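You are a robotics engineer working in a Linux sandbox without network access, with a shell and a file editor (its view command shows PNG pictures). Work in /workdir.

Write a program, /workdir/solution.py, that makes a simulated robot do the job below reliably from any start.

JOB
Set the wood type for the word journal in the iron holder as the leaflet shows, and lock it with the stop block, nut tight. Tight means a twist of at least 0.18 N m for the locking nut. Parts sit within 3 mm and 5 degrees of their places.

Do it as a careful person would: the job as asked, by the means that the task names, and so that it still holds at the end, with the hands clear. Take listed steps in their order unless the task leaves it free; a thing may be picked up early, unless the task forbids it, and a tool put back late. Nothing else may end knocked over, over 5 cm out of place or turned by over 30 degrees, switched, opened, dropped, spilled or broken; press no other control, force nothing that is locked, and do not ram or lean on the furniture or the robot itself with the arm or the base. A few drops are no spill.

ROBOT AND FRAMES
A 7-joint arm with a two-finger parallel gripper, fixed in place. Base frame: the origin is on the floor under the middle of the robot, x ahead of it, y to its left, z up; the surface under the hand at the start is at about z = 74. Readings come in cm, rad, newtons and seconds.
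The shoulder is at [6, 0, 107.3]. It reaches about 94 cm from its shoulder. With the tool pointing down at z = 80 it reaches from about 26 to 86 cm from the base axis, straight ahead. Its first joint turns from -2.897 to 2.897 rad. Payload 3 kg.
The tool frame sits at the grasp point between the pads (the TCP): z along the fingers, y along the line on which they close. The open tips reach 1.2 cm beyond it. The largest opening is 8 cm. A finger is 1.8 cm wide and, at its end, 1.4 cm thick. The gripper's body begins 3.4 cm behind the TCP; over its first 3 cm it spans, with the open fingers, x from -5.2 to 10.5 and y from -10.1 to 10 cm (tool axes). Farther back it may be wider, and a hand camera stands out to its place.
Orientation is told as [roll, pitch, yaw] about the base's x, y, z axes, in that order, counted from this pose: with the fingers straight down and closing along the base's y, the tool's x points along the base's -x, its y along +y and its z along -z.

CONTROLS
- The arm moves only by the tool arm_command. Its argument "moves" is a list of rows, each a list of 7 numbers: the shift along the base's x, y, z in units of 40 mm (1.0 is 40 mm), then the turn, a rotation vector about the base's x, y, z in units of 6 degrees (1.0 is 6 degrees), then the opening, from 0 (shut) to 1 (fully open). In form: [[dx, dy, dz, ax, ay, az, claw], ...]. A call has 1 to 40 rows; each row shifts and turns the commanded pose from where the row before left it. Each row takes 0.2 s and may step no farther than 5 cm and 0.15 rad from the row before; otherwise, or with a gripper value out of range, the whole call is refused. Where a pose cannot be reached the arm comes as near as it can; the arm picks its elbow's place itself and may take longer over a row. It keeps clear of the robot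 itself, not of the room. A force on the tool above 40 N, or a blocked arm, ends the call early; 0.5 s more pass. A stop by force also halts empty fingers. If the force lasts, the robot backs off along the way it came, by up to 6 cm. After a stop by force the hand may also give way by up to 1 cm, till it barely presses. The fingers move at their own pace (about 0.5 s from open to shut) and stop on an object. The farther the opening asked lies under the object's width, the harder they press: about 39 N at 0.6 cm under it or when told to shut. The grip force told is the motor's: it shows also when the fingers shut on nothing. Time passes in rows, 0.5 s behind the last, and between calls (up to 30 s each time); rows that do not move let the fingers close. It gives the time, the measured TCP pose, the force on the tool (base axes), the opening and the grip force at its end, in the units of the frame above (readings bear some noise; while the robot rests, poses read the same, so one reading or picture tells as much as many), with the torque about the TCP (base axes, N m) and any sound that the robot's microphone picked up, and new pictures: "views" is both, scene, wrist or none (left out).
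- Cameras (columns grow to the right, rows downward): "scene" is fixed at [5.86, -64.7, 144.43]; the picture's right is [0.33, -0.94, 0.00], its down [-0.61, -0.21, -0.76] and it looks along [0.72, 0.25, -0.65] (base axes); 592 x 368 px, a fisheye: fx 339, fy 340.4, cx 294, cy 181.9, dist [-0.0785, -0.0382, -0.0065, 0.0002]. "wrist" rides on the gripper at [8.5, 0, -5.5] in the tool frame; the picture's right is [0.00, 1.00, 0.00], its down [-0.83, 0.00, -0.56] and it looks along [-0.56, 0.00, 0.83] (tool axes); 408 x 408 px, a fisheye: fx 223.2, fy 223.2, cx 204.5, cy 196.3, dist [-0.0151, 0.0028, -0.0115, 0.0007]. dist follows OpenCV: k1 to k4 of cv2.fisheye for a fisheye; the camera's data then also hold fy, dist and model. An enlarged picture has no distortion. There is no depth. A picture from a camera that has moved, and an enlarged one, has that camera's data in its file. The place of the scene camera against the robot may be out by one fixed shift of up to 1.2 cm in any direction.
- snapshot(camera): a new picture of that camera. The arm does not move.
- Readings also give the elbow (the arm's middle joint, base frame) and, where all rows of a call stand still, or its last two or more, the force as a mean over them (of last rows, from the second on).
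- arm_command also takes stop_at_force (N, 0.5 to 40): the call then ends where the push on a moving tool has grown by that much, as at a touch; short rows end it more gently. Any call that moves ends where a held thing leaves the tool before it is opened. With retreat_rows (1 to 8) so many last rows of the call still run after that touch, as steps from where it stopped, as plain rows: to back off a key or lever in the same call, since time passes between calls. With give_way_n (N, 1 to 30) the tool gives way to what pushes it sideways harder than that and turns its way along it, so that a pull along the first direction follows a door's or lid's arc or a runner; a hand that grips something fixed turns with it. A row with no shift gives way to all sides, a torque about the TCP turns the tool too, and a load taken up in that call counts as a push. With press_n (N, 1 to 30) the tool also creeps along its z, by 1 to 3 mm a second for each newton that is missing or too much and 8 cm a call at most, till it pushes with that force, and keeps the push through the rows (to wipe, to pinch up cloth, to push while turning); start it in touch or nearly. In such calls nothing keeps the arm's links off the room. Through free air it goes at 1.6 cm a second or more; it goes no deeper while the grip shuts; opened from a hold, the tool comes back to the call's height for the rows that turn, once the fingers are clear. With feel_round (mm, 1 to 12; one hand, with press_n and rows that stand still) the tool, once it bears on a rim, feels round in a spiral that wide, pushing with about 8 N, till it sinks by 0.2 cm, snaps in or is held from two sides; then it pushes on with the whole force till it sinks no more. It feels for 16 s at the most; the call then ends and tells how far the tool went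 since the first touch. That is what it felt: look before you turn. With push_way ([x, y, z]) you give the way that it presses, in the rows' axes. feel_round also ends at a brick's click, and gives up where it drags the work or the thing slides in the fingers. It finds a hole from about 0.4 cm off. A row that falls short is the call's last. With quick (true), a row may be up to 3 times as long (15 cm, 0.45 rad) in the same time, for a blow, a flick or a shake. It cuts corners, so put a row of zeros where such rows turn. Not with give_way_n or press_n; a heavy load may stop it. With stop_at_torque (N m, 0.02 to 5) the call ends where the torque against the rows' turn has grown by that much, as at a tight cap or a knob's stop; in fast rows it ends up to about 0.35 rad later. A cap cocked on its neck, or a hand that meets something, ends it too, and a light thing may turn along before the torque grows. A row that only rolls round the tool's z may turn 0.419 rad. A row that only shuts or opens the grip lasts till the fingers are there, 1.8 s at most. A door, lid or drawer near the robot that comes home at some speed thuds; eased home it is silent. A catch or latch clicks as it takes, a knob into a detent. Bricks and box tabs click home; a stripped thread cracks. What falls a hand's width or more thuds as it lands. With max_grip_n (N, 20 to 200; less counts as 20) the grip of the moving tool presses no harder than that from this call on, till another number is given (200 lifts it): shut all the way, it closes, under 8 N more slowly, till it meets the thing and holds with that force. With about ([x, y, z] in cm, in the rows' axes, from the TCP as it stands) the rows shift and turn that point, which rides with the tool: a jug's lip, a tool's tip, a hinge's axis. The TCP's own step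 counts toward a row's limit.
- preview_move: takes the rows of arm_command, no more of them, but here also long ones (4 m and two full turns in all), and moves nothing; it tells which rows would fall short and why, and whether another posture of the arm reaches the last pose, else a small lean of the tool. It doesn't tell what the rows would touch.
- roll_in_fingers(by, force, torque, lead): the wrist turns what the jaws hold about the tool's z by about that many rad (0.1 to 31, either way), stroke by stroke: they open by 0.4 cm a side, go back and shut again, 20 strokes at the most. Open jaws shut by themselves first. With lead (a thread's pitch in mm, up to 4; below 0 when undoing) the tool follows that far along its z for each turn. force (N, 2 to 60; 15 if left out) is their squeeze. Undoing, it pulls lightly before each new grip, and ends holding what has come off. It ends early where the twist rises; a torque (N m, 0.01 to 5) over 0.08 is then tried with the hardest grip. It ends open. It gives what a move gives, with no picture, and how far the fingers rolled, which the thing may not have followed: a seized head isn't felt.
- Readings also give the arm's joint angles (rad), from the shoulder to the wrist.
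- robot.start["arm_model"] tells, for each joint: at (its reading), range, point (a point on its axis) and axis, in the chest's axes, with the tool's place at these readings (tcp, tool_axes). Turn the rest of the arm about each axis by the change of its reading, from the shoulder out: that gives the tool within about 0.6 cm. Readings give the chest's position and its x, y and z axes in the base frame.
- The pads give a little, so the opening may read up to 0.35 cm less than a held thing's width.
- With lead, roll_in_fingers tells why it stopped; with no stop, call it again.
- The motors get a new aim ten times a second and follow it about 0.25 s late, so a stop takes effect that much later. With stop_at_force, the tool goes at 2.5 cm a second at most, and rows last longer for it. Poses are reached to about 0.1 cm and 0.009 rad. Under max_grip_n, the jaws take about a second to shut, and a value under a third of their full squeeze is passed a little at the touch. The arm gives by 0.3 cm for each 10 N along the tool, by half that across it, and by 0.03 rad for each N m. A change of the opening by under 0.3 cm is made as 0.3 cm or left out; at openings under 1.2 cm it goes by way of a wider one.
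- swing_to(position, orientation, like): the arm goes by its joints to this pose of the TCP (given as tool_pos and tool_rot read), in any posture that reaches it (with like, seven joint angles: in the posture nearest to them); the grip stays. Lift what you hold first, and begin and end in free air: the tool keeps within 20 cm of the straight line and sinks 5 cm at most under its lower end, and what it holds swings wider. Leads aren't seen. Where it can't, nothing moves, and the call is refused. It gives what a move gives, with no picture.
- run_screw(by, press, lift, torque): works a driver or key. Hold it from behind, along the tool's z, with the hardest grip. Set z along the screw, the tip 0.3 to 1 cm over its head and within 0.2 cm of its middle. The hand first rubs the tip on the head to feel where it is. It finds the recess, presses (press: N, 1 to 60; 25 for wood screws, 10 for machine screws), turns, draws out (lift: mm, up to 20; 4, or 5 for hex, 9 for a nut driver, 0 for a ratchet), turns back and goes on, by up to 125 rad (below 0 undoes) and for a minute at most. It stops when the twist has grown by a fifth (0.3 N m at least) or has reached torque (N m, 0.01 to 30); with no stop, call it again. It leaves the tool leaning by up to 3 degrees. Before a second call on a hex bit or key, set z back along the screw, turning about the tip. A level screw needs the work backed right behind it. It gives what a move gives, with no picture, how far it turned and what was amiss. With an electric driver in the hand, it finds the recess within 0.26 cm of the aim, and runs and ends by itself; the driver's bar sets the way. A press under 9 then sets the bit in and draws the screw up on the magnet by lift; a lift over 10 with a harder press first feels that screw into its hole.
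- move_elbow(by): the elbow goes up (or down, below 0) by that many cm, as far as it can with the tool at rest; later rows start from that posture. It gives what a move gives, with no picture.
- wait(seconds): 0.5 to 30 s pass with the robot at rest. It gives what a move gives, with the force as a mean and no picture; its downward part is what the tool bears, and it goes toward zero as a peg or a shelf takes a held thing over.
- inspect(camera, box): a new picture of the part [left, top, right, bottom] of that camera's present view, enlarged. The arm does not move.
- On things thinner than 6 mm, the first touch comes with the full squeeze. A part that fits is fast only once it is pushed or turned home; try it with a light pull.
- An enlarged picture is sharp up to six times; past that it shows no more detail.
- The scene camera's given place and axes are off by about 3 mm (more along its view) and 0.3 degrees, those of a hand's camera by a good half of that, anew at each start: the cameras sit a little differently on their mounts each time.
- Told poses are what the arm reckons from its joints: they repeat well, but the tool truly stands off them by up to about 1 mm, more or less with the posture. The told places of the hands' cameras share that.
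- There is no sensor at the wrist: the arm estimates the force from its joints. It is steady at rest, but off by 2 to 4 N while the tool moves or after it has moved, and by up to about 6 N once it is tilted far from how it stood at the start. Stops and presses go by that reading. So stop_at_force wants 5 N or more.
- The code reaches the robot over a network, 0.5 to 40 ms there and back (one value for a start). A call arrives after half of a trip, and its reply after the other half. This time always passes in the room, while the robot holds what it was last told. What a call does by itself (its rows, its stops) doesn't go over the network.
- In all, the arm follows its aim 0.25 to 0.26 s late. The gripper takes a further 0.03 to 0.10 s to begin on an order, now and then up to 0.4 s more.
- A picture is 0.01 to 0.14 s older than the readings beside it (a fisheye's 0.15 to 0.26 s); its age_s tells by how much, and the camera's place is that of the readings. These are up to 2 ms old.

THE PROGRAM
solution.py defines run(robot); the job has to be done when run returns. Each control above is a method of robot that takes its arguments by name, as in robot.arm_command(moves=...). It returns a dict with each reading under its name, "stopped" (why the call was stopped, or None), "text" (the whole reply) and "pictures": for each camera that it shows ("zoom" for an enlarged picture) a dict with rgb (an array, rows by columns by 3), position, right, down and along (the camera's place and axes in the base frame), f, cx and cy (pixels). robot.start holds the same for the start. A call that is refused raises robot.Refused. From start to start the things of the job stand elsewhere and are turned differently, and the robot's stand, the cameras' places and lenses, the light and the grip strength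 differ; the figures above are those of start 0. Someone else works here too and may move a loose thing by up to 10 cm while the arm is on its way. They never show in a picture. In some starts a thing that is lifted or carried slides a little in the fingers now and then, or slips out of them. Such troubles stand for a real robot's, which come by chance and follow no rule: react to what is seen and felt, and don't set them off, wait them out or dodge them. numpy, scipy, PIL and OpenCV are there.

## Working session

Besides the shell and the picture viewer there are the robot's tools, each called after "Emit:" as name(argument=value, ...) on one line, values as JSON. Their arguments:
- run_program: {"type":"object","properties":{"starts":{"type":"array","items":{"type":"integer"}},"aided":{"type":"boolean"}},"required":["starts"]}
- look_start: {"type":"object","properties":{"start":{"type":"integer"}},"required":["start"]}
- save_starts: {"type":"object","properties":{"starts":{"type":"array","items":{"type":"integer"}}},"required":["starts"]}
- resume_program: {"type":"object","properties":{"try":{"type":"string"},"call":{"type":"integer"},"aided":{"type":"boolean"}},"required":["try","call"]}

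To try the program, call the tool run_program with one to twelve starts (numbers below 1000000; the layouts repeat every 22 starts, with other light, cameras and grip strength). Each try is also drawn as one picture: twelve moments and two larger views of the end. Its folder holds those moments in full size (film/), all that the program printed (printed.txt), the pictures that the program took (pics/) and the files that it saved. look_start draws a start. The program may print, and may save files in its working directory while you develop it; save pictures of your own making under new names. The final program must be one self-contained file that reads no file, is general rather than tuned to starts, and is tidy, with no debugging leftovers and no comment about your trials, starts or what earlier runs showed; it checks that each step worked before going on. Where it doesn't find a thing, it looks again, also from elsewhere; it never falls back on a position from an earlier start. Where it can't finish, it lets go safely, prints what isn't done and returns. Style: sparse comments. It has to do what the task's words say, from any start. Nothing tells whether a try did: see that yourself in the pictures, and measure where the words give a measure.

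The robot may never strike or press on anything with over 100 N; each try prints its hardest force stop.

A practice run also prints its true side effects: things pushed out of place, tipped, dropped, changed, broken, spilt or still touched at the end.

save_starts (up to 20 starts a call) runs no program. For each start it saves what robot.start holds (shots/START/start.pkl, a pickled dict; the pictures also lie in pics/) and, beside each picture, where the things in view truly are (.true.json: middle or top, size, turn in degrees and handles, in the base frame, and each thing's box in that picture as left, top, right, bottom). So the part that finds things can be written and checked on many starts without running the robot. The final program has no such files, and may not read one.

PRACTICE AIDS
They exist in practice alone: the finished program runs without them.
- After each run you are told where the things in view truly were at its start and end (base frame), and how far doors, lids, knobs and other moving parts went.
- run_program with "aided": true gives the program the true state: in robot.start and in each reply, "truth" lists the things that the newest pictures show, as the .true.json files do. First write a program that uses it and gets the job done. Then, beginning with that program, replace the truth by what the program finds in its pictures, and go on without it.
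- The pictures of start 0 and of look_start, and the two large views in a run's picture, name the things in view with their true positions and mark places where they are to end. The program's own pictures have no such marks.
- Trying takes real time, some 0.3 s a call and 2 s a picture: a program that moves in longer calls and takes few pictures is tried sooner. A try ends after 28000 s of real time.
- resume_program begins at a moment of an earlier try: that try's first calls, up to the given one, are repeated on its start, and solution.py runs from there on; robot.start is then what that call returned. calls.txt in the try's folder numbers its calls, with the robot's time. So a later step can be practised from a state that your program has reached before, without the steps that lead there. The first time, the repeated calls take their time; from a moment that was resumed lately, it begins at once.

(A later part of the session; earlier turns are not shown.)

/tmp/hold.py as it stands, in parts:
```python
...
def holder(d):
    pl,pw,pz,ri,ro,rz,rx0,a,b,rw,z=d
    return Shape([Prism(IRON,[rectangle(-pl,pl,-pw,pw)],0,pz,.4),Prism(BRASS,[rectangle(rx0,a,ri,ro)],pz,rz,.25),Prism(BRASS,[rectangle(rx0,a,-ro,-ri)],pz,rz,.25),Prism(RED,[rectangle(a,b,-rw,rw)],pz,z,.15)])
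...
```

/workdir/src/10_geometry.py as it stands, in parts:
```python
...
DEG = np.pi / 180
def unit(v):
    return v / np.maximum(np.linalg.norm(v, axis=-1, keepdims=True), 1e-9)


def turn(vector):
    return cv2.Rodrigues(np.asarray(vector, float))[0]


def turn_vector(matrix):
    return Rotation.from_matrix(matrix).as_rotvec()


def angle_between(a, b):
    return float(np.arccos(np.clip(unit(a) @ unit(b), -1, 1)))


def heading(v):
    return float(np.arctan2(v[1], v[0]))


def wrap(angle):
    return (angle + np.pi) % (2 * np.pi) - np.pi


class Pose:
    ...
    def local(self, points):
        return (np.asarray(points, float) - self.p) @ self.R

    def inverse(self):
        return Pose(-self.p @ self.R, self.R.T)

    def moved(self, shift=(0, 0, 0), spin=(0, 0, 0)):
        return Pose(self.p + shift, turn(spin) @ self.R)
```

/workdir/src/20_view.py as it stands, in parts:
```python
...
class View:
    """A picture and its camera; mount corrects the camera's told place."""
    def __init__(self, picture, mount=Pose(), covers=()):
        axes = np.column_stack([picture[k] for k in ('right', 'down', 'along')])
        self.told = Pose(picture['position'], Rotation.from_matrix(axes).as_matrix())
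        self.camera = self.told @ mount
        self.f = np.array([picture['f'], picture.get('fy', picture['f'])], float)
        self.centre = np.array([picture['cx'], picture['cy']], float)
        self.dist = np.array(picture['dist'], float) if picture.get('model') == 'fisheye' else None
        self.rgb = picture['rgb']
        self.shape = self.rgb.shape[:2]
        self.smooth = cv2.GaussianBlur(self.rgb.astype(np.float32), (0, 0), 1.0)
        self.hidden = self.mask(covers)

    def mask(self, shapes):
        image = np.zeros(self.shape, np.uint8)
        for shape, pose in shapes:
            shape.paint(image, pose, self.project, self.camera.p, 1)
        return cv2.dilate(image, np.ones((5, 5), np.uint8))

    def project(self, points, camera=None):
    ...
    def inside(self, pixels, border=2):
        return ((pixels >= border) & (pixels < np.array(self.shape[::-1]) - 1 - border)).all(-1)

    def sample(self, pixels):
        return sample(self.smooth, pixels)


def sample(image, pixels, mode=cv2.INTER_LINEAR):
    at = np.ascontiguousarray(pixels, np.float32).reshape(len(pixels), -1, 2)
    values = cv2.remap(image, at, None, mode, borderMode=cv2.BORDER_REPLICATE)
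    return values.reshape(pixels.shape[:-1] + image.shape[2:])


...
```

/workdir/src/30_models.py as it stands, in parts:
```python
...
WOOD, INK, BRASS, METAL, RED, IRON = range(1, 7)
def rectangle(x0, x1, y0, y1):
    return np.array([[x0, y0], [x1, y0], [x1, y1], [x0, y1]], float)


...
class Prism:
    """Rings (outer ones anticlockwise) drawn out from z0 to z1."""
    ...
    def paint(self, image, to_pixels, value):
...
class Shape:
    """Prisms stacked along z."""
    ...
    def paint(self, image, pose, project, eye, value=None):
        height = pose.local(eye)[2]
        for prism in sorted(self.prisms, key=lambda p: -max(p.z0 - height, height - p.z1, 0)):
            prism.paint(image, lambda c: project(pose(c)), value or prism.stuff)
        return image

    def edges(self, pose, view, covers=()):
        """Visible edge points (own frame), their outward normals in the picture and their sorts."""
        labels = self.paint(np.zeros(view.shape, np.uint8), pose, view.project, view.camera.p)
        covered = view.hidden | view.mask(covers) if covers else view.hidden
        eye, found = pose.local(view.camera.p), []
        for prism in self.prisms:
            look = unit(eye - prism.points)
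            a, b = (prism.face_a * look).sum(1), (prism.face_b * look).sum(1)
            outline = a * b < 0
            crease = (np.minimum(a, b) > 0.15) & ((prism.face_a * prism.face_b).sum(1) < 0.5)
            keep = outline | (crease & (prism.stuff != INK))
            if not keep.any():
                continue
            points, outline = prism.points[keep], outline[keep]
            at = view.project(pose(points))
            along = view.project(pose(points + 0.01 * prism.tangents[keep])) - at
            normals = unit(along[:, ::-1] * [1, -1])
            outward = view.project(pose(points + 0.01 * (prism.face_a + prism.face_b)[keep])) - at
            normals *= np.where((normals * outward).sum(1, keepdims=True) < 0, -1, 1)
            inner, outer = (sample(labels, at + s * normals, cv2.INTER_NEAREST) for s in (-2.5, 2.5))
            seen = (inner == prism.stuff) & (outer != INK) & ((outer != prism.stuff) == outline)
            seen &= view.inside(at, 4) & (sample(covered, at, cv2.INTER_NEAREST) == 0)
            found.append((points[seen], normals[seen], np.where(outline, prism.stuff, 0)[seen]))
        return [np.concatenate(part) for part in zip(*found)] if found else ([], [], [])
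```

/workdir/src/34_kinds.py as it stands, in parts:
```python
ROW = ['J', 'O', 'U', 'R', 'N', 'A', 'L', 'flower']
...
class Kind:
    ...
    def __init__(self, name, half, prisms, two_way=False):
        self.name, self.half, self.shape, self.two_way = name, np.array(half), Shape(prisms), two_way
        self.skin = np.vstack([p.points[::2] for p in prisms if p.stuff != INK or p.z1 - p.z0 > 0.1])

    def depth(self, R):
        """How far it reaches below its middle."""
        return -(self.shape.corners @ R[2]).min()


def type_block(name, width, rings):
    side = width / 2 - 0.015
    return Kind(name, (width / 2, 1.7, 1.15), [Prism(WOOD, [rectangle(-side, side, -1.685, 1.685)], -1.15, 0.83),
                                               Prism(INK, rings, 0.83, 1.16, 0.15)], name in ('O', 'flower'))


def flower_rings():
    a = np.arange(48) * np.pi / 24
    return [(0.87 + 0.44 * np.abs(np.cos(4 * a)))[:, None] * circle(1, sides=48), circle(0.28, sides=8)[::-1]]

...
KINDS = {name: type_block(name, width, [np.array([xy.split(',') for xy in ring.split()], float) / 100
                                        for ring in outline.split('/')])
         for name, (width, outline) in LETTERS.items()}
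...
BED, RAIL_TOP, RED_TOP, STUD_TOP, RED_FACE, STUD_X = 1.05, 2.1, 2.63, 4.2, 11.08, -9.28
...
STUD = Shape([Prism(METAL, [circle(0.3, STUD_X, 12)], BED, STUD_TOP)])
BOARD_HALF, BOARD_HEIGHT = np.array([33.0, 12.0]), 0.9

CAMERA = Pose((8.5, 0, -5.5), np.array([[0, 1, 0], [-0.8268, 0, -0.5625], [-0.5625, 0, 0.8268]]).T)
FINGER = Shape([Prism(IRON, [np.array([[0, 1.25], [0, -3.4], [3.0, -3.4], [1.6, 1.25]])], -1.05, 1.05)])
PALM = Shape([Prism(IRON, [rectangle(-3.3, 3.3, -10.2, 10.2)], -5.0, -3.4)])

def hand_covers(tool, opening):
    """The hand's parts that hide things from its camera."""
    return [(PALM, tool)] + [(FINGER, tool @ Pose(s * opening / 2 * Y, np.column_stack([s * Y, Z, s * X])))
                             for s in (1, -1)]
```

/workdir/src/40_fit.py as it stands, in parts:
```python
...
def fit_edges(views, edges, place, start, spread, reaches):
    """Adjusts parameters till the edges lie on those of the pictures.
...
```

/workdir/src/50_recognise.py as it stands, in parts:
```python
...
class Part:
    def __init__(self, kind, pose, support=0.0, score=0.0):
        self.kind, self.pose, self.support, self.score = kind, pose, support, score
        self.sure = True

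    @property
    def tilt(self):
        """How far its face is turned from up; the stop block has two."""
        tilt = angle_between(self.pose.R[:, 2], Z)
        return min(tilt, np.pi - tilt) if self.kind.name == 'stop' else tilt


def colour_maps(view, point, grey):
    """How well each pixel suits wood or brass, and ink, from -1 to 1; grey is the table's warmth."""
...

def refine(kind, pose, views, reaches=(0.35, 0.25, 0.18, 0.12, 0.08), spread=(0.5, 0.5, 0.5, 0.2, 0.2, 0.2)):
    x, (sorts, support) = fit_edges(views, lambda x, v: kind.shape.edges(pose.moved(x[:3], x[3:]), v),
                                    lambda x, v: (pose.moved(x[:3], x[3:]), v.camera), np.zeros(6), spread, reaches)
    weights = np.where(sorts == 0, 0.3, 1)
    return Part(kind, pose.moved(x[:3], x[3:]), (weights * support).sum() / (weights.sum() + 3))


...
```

View /tmp/a.png

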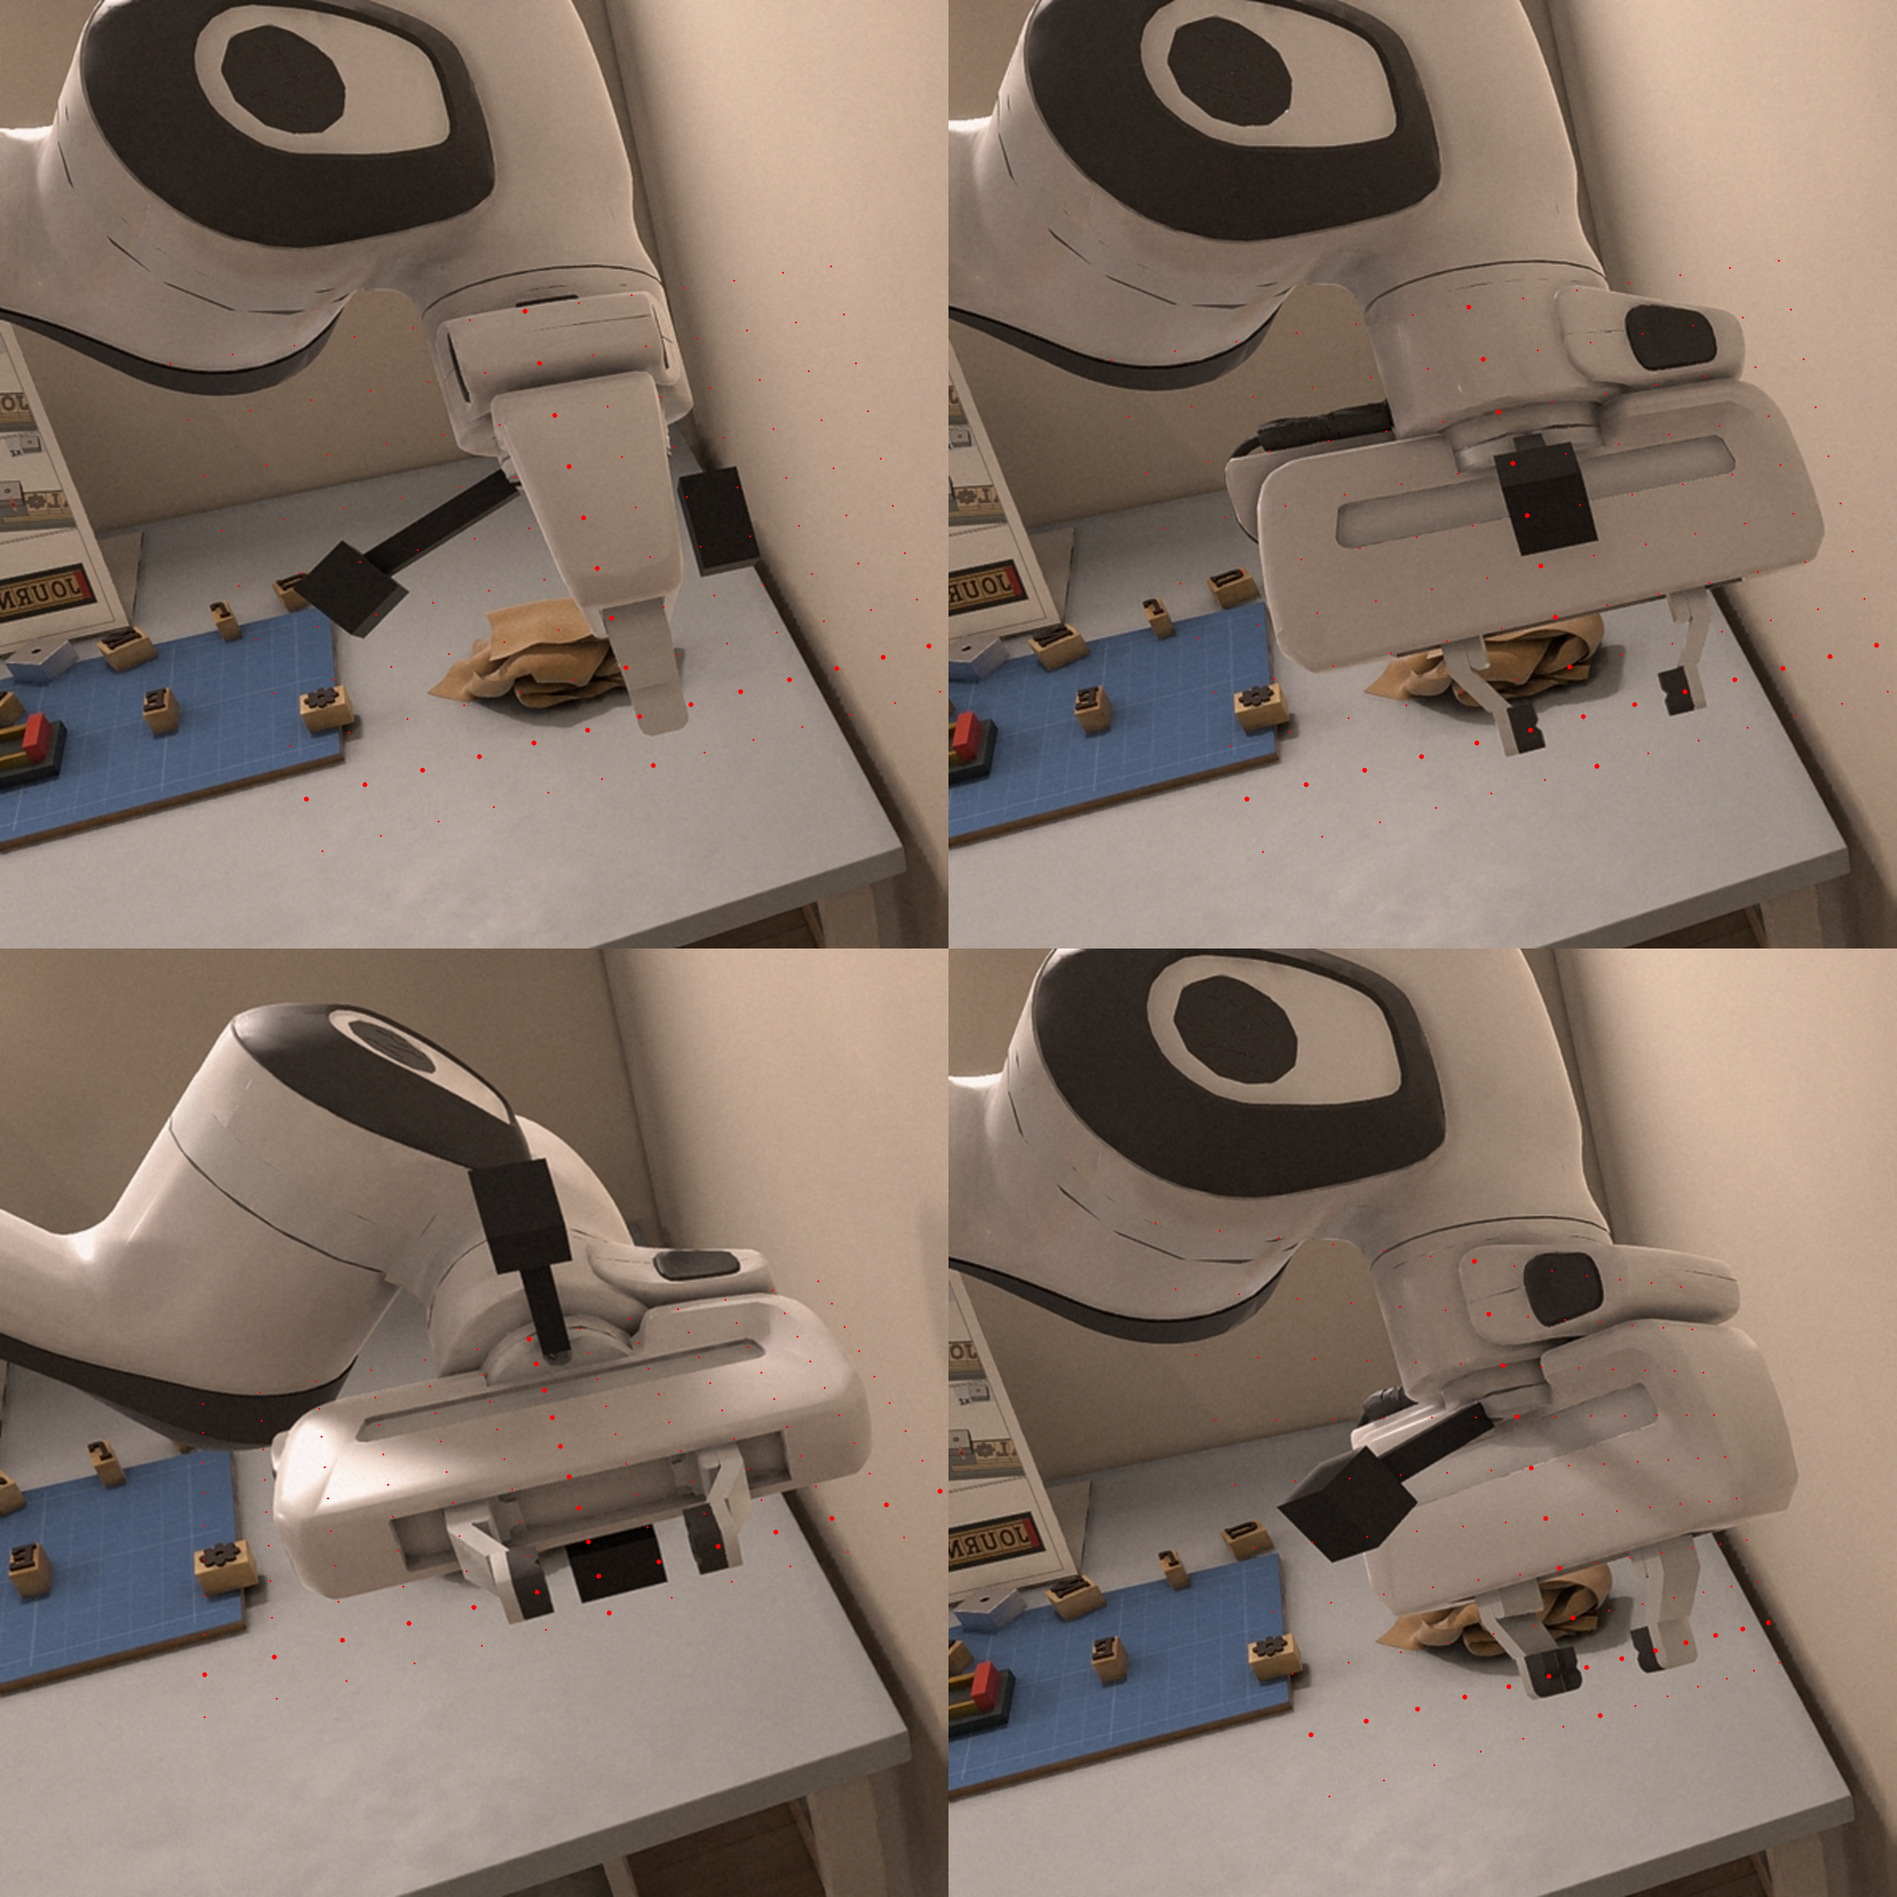

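```bash
cd /workdir; cat >> src/10_geometry.py <<'EOF'
class Box:
    def __init__(self, pose, half):
        self.pose, self.half = pose, np.array(half, float)

    def at(self, pose):
        return Box(pose @ self.pose, self.half)

    def distance(self, points):
        """Below 0 inside."""
        d = np.abs(self.pose.local(points)) - self.half
        return np.linalg.norm(np.maximum(d, 0), axis=-1) + np.minimum(d.max(-1), 0)

    def hides(self, points, eye):
        start, way = self.pose.local(points), (eye - points) @ self.pose.R + 1e-9
        a, b = (-self.half - start) / way, (self.half - start) / way
        return np.maximum(np.minimum(a, b).max(-1), 0) < np.minimum(np.maximum(a, b).min(-1), 1)

    def surface(self, step):
        grid = np.array(list(itertools.product(*(np.linspace(-1, 1, 2 + int(2 * h / step)) for h in self.half))))
        return self.pose(grid[np.abs(grid).max(1) == 1] * self.half)


def box(*limits):
    low, high = np.sort(np.reshape(limits, (3, 2))).T
    return Box(Pose((low + high) / 2), (high - low) / 2)


EOF
python3 - <<'EOF'
import re
p='/workdir/src/30_models.py'; s=open(p).read()
s=s.replace("def edges(self, pose, view, covers=()):","def edges(self, pose, view, boxes=()):")
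s=s.replace("        covered = view.hidden | view.mask(covers) if covers else view.hidden\n","")
s=s.replace("(sample(covered, at, cv2.INTER_NEAREST) == 0)\n","(sample(view.hidden, at, cv2.INTER_NEAREST) == 0)\n            for other in boxes:\n                seen &= ~other.hides(pose(points), view.camera.p)\n")
open(p,'w').write(s)
p='/workdir/src/20_view.py'; s=open(p).read()
s=s.replace('''        self.hidden = self.mask(covers)

    def mask(self, shapes):
        image = np.zeros(self.shape, np.uint8)
        for shape, pose in shapes:
            shape.paint(image, pose, self.project, self.camera.p, 1)
        return cv2.dilate(image, np.ones((5, 5), np.uint8))
''','''        hidden = np.zeros(self.shape, np.uint8)
        for shape, pose in covers:
            shape.paint(hidden, pose, self.project, self.camera.p, 1)
        self.hidden = cv2.dilate(hidden, np.ones((5, 5), np.uint8))
''')
open(p,'w').write(s)
p='/workdir/src/34_kinds.py'; s=open(p).read()
s=s.replace("        self.skin = np.vstack([p.points[::2] for p in prisms if p.stuff != INK or p.z1 - p.z0 > 0.1])\n","")
s=s.replace("PALM = Shape([Prism(IRON, [rectangle(-3.3, 3.3, -10.2, 10.2)], -5.0, -3.4)])","PALM = Shape([Prism(IRON, [rectangle(-2.3, 2.3, -10.2, 10.2)], -5.0, -3.4)])")
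s=s.replace("BOARD_HALF, BOARD_HEIGHT =","""HOLDER_BOXES = [box(-12.6, 12.6, -3.2, 3.2, 0, BED), box(RED_FACE, 12.06, -2.21, 2.21, BED, RED_TOP),
                box(STUD_X - 0.3, STUD_X + 0.3, -0.3, 0.3, BED, STUD_TOP),
                *(box(-RED_FACE, RED_FACE, 1.8 * s, 2.21 * s, BED, RAIL_TOP) for s in (1, -1))]
BOARD_HALF, BOARD_HEIGHT =""")
s=s.replace("CAMERA = Pose(","""
def seat(name):
    \"\"\"Where a part belongs, in the holder's frame.\"\"\"
    if name in ROW:
        x = RED_FACE - sum(2 * KINDS[n].half[0] for n in ROW[:ROW.index(name)]) - KINDS[name].half[0]
        return Pose((x, 0, BED + KINDS[name].half[2]))
    return Pose((STUD_X, 0, BED + KINDS[name].half[2] + (2 * KINDS['stop'].half[2] if name == 'nut' else 0)))


CAMERA = Pose(""")
open(p,'w').write(s)
p='/workdir/src/50_recognise.py'; s=open(p).read()
s=s.replace('''def refine(kind, pose, views, reaches=(0.35, 0.25, 0.18, 0.12, 0.08), spread=(0.5, 0.5, 0.5, 0.2, 0.2, 0.2)):
    x, (sorts, support) = fit_edges(views, lambda x, v: kind.shape.edges(pose.moved(x[:3], x[3:]), v),''','''def refine(kind, pose, views, reaches=(0.35, 0.25, 0.18, 0.12, 0.08), spread=(0.5, 0.5, 0.5, 0.2, 0.2, 0.2), boxes=()):
    x, (sorts, support) = fit_edges(views, lambda x, v: kind.shape.edges(pose.moved(x[:3], x[3:]), v, boxes),''')
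s=s.replace('''    @property
    def tilt(self):
        """How far its face is turned from up; the stop block has two."""
        tilt = angle_between(self.pose.R[:, 2], Z)
        return min(tilt, np.pi - tilt) if self.kind.name == 'stop' else tilt
''','''    @property
    def box(self):
        return Box(self.pose, self.kind.half)

    @property
    def tilt(self):
        return self.kind.tilt(self.pose.R)
''')
open(p,'w').write(s)
p='/workdir/src/34_kinds.py'; s=open(p).read()
s=s.replace('''        return -(self.shape.corners @ R[2]).min()
''','''        return -(self.shape.corners @ R[2]).min()

    def tilt(self, R):
        """How far its face is turned from up; the stop block has two."""
        return float(np.arccos(np.clip(abs(R[2, 2]) if self.name == 'stop' else R[2, 2], -1, 1)))

    def wobble(self, R):
        """How far it is from lying flat on some side."""
        if self.name == 'nut':
            return abs((self.tilt(R) + np.pi / 4) % (np.pi / 2) - np.pi / 4)
        return float(np.arccos(min(np.abs(R[2]).max(), 1)))
''')
open(p,'w').write(s)
EOF
cat > src/60_arm.py <<'EOF'
# ---------------------------------------------------------------- the arm

DOWN = np.diag([-1.0, 1.0, -1.0])
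SHOULDER = np.array([6.0, 0.0, 107.3])
OPEN, TIP = 8.0, 1.2


class Trouble(Exception):
    """A step went wrong and may be tried again."""


def attitude(yaw, lean=0.0):
    """The tool turned by yaw and leaning about its closing line; a lean over 0 raises the camera."""
    return turn(Z * yaw) @ turn(Y * lean) @ DOWN


def tip_between(a, b):
    return unit(np.cross(a, b)) * angle_between(a, b)


def tip_and_roll(tool):
    """The tool's tip from straight down, and its roll from the arm's own heading, within the wrist's range."""
    tip = tip_between(-Z, tool.R[:, 2])
    yaw = heading(turn(-tip) @ -tool.R[:, 0])
    return tip, wrap(yaw - heading(tool.p - SHOULDER) - np.pi / 4) + np.pi / 4


def spare_reach(tool):
    """How far the arm is from being stretched out; below 0 it can't take that pose."""
    if not -112 * DEG < tip_and_roll(tool)[1] < 202 * DEG:
        return -1.0
    x, y, z = tool.local(SHOULDER)
    return 71.6 - np.hypot(np.hypot(x, y) - 8.8, z + 20.7)


def glide(start, goal, step=4.5):
    """Poses from start to goal, a row apart, that keep the wrist within its range."""
    (tip0, roll0), (tip1, roll1) = tip_and_roll(start), tip_and_roll(goal)
    yaw0, yaw1 = roll0 + heading(start.p - SHOULDER), roll1 + heading(goal.p - SHOULDER)
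    turning = np.hypot(yaw1 - yaw0, np.linalg.norm(tip1 - tip0))
    count = int(max(np.linalg.norm(goal.p - start.p) / step, turning / 0.11)) + 1
    return [Pose(start.p + s * (goal.p - start.p), turn(tip0 + s * (tip1 - tip0)) @ attitude(yaw0 + s * (yaw1 - yaw0)))
            for s in np.arange(1, count + 1) / count]


class Arm:
    def __init__(self, robot):
        self.robot, self.reading = robot, robot.start
        self.lens = View(robot.start['pictures']['wrist'])
        self.mount = Pose()
        self.opening = OPEN

    @property
    def tool(self):
        return Pose(self.reading['tool_pos'], Rotation.from_euler('xyz', self.reading['tool_rot']).as_matrix() @ DOWN)

    @property
    def width(self):
        return self.reading['gripper_width']

    def rows(self, path):
        return [[*((b.p - a.p) / 4).tolist(), *(turn_vector(b.R @ a.R.T) / (6 * DEG)).tolist(), self.opening / OPEN]
                for a, b in zip([self.tool] + path, path)]

    def can_follow(self, path):
        sparse = path[::-1][::len(path) // 40 + 1][::-1]
        return not self.robot.preview_move(moves=self.rows(sparse))['would fall short']

    def follow(self, path, still=2, **options):
        """Returns whether the arm went all the way."""
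        rows = self.rows(path) + [[0.0] * 6 + [self.opening / OPEN]] * still
        for first in range(0, len(rows), 40):
            self.reading = self.robot.arm_command(moves=rows[first:first + 40], **options)
            if self.reading['stopped']:
                return False
        return True

    def move(self, goal, step=4.5, still=1, **options):
        return self.follow(glide(self.tool, goal, step), still, **options)

    def shift(self, by, step=4.5, **options):
        return self.move(self.tool.moved(by), step, **options)

    def settle(self, goal, within=0.04):
        """Joint friction leaves the tool a little short of a pose; this makes up for it."""
        for _ in range(4):
            if np.linalg.norm(goal.p - self.tool.p) < within and np.abs(turn_vector(goal.R @ self.tool.R.T)).max() < 0.01:
                break
            self.move(goal)

    def grip(self, opening):
        self.opening = float(np.clip(opening, 0, OPEN))
        self.follow([])

    def snapshot(self):
        return View(self.robot.snapshot(camera='wrist')['pictures']['wrist'], self.mount)

    def zoom(self, point, size):
        """An enlarged picture of so many cm round a point, or None where the camera doesn't face it."""
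        camera = self.tool @ CAMERA
        middle = self.lens.project(point, camera)
        if np.linalg.norm(middle - self.lens.centre) > 190:
            return None
        half = np.clip(self.lens.f[0] * np.arctan2(size / 2, np.linalg.norm(point - camera.p)), 20, 150)
        frame = np.clip([middle - half, middle + half], 0, self.lens.shape[::-1]).astype(int)
        picture = self.robot.inspect(camera='wrist', box=frame.ravel().tolist())['pictures']['zoom']
        return View(picture, self.mount, hand_covers(self.tool, self.width))


EOF
cat > src/62_bench.py <<'EOF'
# ---------------------------------------------------------------- what stands where, and room for the hand

FINGER_POINTS = np.vstack([box(-0.9, 0.9, 0, 1.45, -0.7, TIP).surface(0.45),
                           box(-1.1, 1.1, 0.5, 2.7, -3.4, -1.2).surface(0.8)])
BODY_POINTS = np.vstack([box(-2.0, 2.0, -10.1, 10.1, -5.5, -3.4).surface(1.1),
                         box(-3.2, 3.2, -10.4, 10.4, -14, -6).surface(2.5),
                         box(-5.2, -2.8, -1.7, 1.7, -8.2, -4.3).surface(1.2),
                         box(-1.3, 1.3, -1.3, 1.3, -2.7, 0).at(CAMERA).surface(1.0),
                         box(-6, 6, -6, 6, -28, -13).surface(4.0)])


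def finger_points(opening):
    return np.vstack([(FINGER_POINTS + opening / 2 * Y) * [1, side, 1] for side in (1, -1)])


def gap(points, boxes):
    middle = points.mean(0)
    spread = np.linalg.norm(points - middle, axis=1).max()
    return min((b.distance(points).min() for b in boxes if b.distance(middle) < spread + 3), default=3.0)


class Bench:
    def __init__(self):
        self.holder, self.board = Pose(), Pose()
        self.grey = 0.1
        self.leaflet, self.cloths = [], []
        self.loose, self.seated = [], {}

    def level(self, point):
        """The height of the table, board or holder's bed there."""
        if (np.abs(self.holder.local(point)[:2]) < HOLDER_BOXES[0].half[:2]).all():
            return self.holder.p[2] + BED
        return self.board.p[2] - BOARD_HEIGHT * (np.abs(self.board.local(point)[:2]) > BOARD_HALF).any()

    def fittings(self):
        return [b.at(self.holder) for b in HOLDER_BOXES] + [part.box for part in self.seated.values()]

    def solids(self, without=None):
        table = box(-200, 200, -200, 200, -50, -BOARD_HEIGHT).at(self.board)
        board = Box(self.board.moved(-Z * BOARD_HEIGHT), [*BOARD_HALF, BOARD_HEIGHT])
        return [table, board] + self.fittings() + self.leaflet + [p.box for p in self.loose if p is not without]

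    def is_free(self, tool, opening, load=None):
        """Whether the hand, and the points of what it carries, are well clear of everything."""
        hand = [finger_points(opening), BODY_POINTS] + ([] if load is None else [load])
        return gap(tool(np.vstack(hand)), self.solids()) > 0.6 and gap(tool(np.vstack(hand)), self.cloths) > -2

    def route(self, start, goal, opening, load=None):
        """A way between two poses: straight if it is free, else higher and farther from the leaflet."""
        for back, lift in ((0, 0), (0, 3), (5, 1), (5, 6), (10, 4), (10, 10), (16, 14)):
            detour = lift * Z - back * self.holder.R[:, 1]
            stops = [start, start.moved(detour), goal.moved(detour), goal] if lift else [start, goal]
            path = [pose for a, b in zip(stops, stops[1:]) for pose in glide(a, b)]
            if all(self.is_free(pose, opening, load) for pose in path[:-1]):
                break
        return path


EOF
cat > src/64_plans.py <<'EOF'
# ---------------------------------------------------------------- choosing views, grasps and places to set down

HOVER = 6.5
TIP_OVER_FOOT = {'nut': 0.5}
J_OFFSET = 0.4


def viewpoints(bench, now, point, toward, distance):
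    """Tool poses from which the camera sees the point from about that direction, the best first."""
    options = []
    for roll, lean, off_axis in itertools.product(np.arange(-100, 201, 20) * DEG, (-0.5, -0.25, 0, 0.25, 0.5, 0.75),
                                                  (-0.2, 0, 0.2, 0.45)):
        R = attitude(heading(point - SHOULDER) + roll, lean)
        sight = R @ turn(Y * off_axis) @ CAMERA.R[:, 2]
        tool = Pose(point - distance * sight - R @ CAMERA.p, R)
        cost = angle_between(-sight, toward) + 0.3 * abs(lean) + 0.1 * abs(off_axis)
        options.append((cost + 0.08 * abs(roll - tip_and_roll(now)[1]), tool))
    for _, tool in sorted(options, key=lambda option: option[0]):
        if (spare_reach(tool) > 1.5 and bench.is_free(tool.moved(-2 * Z), OPEN) and bench.is_free(tool, OPEN)
                and not any(b.hides(point + Z, tool(CAMERA.p)) for b in bench.leaflet)):
            yield tool


class Grasp:
    def __init__(self, tool, opening, cost):
        self.tool, self.opening, self.cost = tool, opening, cost
        self.release = None


def span(part, tool):
    """How wide the part is between the jaws."""
    return np.ptp(part.pose(part.kind.shape.corners) @ tool.R[:, 1])


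def rate_grasp(bench, solids, part, tool):
    """The grasp at that pose with its cost, or None where the hand has no room or the arm no reach."""
    reach = spare_reach(tool)
    if reach < 0 or spare_reach(tool.moved(HOVER * Z)) < 0:
        return None
    body = gap(tool(BODY_POINTS), solids + [part.box])
    if body < 0.4:
        return None
    for play in (1.6, 1.1, 0.7):
        opening = span(part, tool) + play
        if gap(tool(finger_points(opening)), solids) > 0.12:
            soft = gap(tool(BODY_POINTS), bench.cloths)
            cost = (1.6 - play) + max(1.5 - body, 0) + 0.4 * max(2 - reach, 0) + 0.4 * max(-soft, 0)
            return Grasp(tool, opening, cost)
    return None


def seating_tool(bench, kind, in_hand):
    """The tool's pose that puts a part so held in its seat, taking the turn of it that suits the arm best."""
    place = bench.holder @ seat(kind.name)
    if kind.name == 'nut':
        spins = [heading(place.R[:, 0]) + np.pi - heading(-in_hand.R[0])]
    else:
        spins = (0, np.pi) if kind.two_way else (0,)
    tools = [place @ Pose(R=turn(Z * spin)) @ in_hand.inverse() for spin in spins]
    if kind.name == 'nut':
        R = turn(tip_between(attitude(0) @ in_hand.R[:, 2], Z)) @ attitude(0)
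        tools = [Pose(place.p - turn(Z * yaw) @ R @ in_hand.p, turn(Z * yaw) @ R)
                 for yaw in heading(place.R[:, 0]) + np.array([0, np.pi])]
    return min(tools, key=lambda tool: abs(tip_and_roll(tool)[1] - np.pi / 3))


def square_grasps(bench, part):
    """Grasps from straight over the face, across the channel, with which the part can be seated; the best first."""
    kind, solids, grasps = part.kind, bench.solids(part), []
    if part.tilt > 40 * DEG:
        return []
    spins = np.arange(24) * np.pi / 12 if kind.name == 'nut' else (0, np.pi)
    height = TIP_OVER_FOOT.get(kind.name, RAIL_TOP - BED + 0.18) + TIP - kind.half[2]
    for spin in spins:
        hold = Pose((-J_OFFSET * (kind.name == 'J'), 0, height), attitude(spin))
        grasp = rate_grasp(bench, solids, part, part.pose @ hold)
        if grasp and spare_reach(seating_tool(bench, kind, hold.inverse())) > 0:
            grasp.cost += 0.1 * abs(tip_and_roll(grasp.tool)[1] - np.pi / 3) + abs(grasp.tool.R[2, 1])
            grasp.cost += 0.3 * (not kind.two_way and spin == 0)
            grasps.append(grasp)
    return sorted(grasps, key=lambda grasp: grasp.cost)


def closing_lines(part):
    """Directions in which the jaws may close on a part, each with its cost."""
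    R, around = part.pose.R, [turn(Z * a) @ X for a in np.arange(24) * np.pi / 12]
    if part.kind.name == 'nut':
        level = unit(np.cross(Z, R[:, 2] + 1e-6 * X))
        lines = [unit(v - (v @ R[:, 2]) * R[:, 2]) for v in around] if abs(R[2, 2]) > 0.5 else [R[:, 2], -R[:, 2]]
        lines += [level, -level]
    else:
        lines = [*R.T, *-R.T]
    square = [(v, abs(v[2])) for v in lines if abs(v[2]) < 0.55]
    return square + [(v, 1.2 + 2 * min(angle_between(v, w) for w in lines)) for v in around
                     if min(angle_between(v, w) for w in lines) > 8 * DEG]


def release_lean(part, tool):
    """The lean at which to set a part so held down as upright as it gets: (cost, lean, height of the TCP)."""
    kind, in_hand, options = part.kind, tool.inverse() @ part.pose, []
    for lean in np.arange(-32, 49, 4) * DEG:
        R = attitude(0, lean)
        touch = kind.depth(R @ in_hand.R) - (R @ in_hand.p)[2]
        height = max(touch, 0.15 - (FINGER_POINTS @ R[2]).min(), 0.5 - (BODY_POINTS @ R[2]).min())
        cost = 2.5 * kind.tilt(R @ in_hand.R) + 4 * kind.wobble(R @ in_hand.R) + 1.5 * (height - touch)
        options.append((cost + 0.3 * abs(lean), lean, height))
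    return min(options)


def shifting_grasps(bench, part):
    """Grasps of any sort, to stand a part up or bring it into the open; the best first."""
    solids, grasps = bench.solids(part), []
    middle = part.pose(0.25 * Z)
    top = part.pose(part.kind.shape.corners)[:, 2].max()
    for (line, line_cost), lean in itertools.product(closing_lines(part), np.arange(-32, 49, 8) * DEG):
        ahead = turn(line * lean) @ unit(line[2] * line - Z)
        R = np.column_stack([np.cross(line, ahead), line, ahead])
        low = (finger_points(3.0) @ R[2]).min()
        for bite in np.arange(min(top - bench.board.p[2] + BOARD_HEIGHT - 0.2, 1.9), 0.75, -0.2):
            tool = Pose(middle - 0.3 * ahead, R)
            tool.p[2] = top - bite - low
            grasp = rate_grasp(bench, solids, part, tool)
            if grasp:
                cost, *grasp.release = release_lean(part, tool)
                grasp.cost += cost + line_cost + 0.3 * abs(lean) + 1.2 * max(1.5 - bite, 0)
                grasps.append(grasp)
                break
    return sorted(grasps, key=lambda grasp: grasp.cost)


def releases(bench, part, grasp):
    """Tool poses that set the part down on a free spot of the board, the best first."""
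    lean, height = grasp.release
    in_hand, solids = grasp.tool.inverse() @ part.pose, bench.solids(part)
    options = []
    for x, y in itertools.product(np.arange(-28, 29, 2.0), np.arange(-8.5, 9, 2.125)):
        spot = bench.board((x, y, 0))
        room = min(b.distance(spot + Z) for b in solids[2:] + bench.cloths)
        if room < 3:
            continue
        for roll in np.arange(-90, 181, 15) * DEG:
            R = attitude(heading(spot - SHOULDER) + roll, lean)
            tool = Pose(spot - R @ in_hand.p * [1, 1, 0] + height * Z, R)
            across = R @ in_hand.R[:, 1] if part.kind.name != 'nut' else bench.holder.R[:, 1]
            outward = tool.R[:, 2] @ unit((spot - SHOULDER) * [1, 1, 0])
            cost = 0.4 * max(6.5 - room, 0) + 0.02 * np.linalg.norm(spot - part.pose.p) + 1.5 * max(outward - 0.3, 0)
            cost += 0.08 * max(np.linalg.norm((spot - SHOULDER)[:2]) - 58, 0) + 0.1 * abs(roll - np.pi / 4)
            options.append((cost + 0.5 * (1 - abs(across @ bench.holder.R[:, 1])), tool))
    for _, tool in sorted(options, key=lambda option: option[0]):
        hand = np.vstack([finger_points(grasp.opening + 0.5), BODY_POINTS])
        if spare_reach(tool) > 2 and gap(tool(hand), solids[2:]) > 0.8:
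            yield tool


EOF
cat > dev/build.py <<'EOF'
import glob,sys
s=''.join(open(f).read() for f in sorted(glob.glob('/workdir/src/*.py')))
for f in sys.argv[1:]: s+='\n'+open(f'/workdir/dev/{f}.py').read()
compile(s,'solution','exec'); open('/workdir/solution.py','w').write(s.rstrip()+'\n'); print(len(s.splitlines()),'lines')
EOF
grep -n "would fall short" -r runs/00*/printed.txt | head -5; cat runs/006_start2/calls.txt | head -20
```

```text
runs/006_start2/printed.txt:32:{'stopped': None, 'text': 'would fall short: row 1, 2 (row 1: the arm is stretched; short by 14.1 cm and 0.0 rad; no clear posture reaches the last pose from here)', 'would fall short': 'row 1, 2 (row 1: the arm is stretched; short by 14.1 cm and 0.0 rad; no clear posture reaches the last pose from here)', 'pictures': {}}
1 2.9 s arm_command
2 4.0 s wait
3 5.0 s wait
4 6.0 s wait
5 6.7 s arm_command
6 7.4 s arm_command
7 9.1 s arm_command
8 10.2 s wait
9 11.2 s wait
10 12.2 s wait
11 12.9 s arm_command
12 13.6 s arm_command
13 14.3 s arm_command
14 15.4 s wait
15 16.4 s wait
16 17.4 s wait
17 18.1 s arm_command
18 18.8 s arm_command
19 19.6 s arm_command
20 20.3 s arm_command
```

```bash
cd /workdir; grep -n "preview\|'text'" runs/006_start2/printed.txt | cut -c1-300 | head; grep -n preview runs/00*/solution.py | head; cut -c1-250 runs/006_start2/printed.txt | sed -n 28,40p
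```

```text
32:{'stopped': None, 'text': 'would fall short: row 1, 2 (row 1: the arm is stretched; short by 14.1 cm and 0.0 rad; no clear posture reaches the last pose from here)', 'would fall short': 'row 1, 2 (row 1: the arm is stretched; short by 14.1 cm and 0.0 rad; no clear posture reaches the last pose fr
runs/006_start2/solution.py:56:    r=robot.preview_move(moves=[[10,0,0,0,0,0,1],[0,10,0,0,0,0,1]]); print({k:v for k,v in r.items() if k!='truth'})
0.3deg 23.9 [60.17, -9.98, 86.03] [-0.003, -0.002, 1.58] [0.1, 0.2, 0.1] [-0.01, -0.18, 0.14] 8.0 0.0 None
0.3deg 24.6 [60.17, -9.99, 86.03] [-0.003, -0.002, 1.588] [-0.8, -1.2, 0.2] [-0.03, -0.15, 0.02] 8.0 0.1 None
half 25.5 [60.17, -9.99, 86.02] [-0.003, -0.002, 1.588] [-0.8, -1.3, 0.2] [-0.02, -0.16, 0.01] 4.0 0.1 None
shut 26.4 [60.17, -9.99, 86.02] [-0.003, -0.002, 1.588] [-0.9, -1.2, 0.2] [-0.03, -0.16, 0.01] 0.0 26.6 None
{'stopped': None, 'text': 'would fall short: row 1, 2 (row 1: the arm is stretched; short by 14.1 cm and 0.0 rad; no clear posture reaches the last pose from here)', 'would fall short': 'row 1, 2 (row 1: the arm is stretched; short by 14.1 cm and 0.0
t: 29.0
tool_pos: [54.95, 0.05, 95.04]
tool_rot: [0.002, 0.0, -3.142]
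force: [1.1, -1.3, 0.1]
moment: [0.09, 0.04, -0.06]
gripper_width: 0.0
grip_force: 26.9
joint angles: [-0.094, 0.005, 0.096, 2.407, -0.002, 0.73, -3.138]
```

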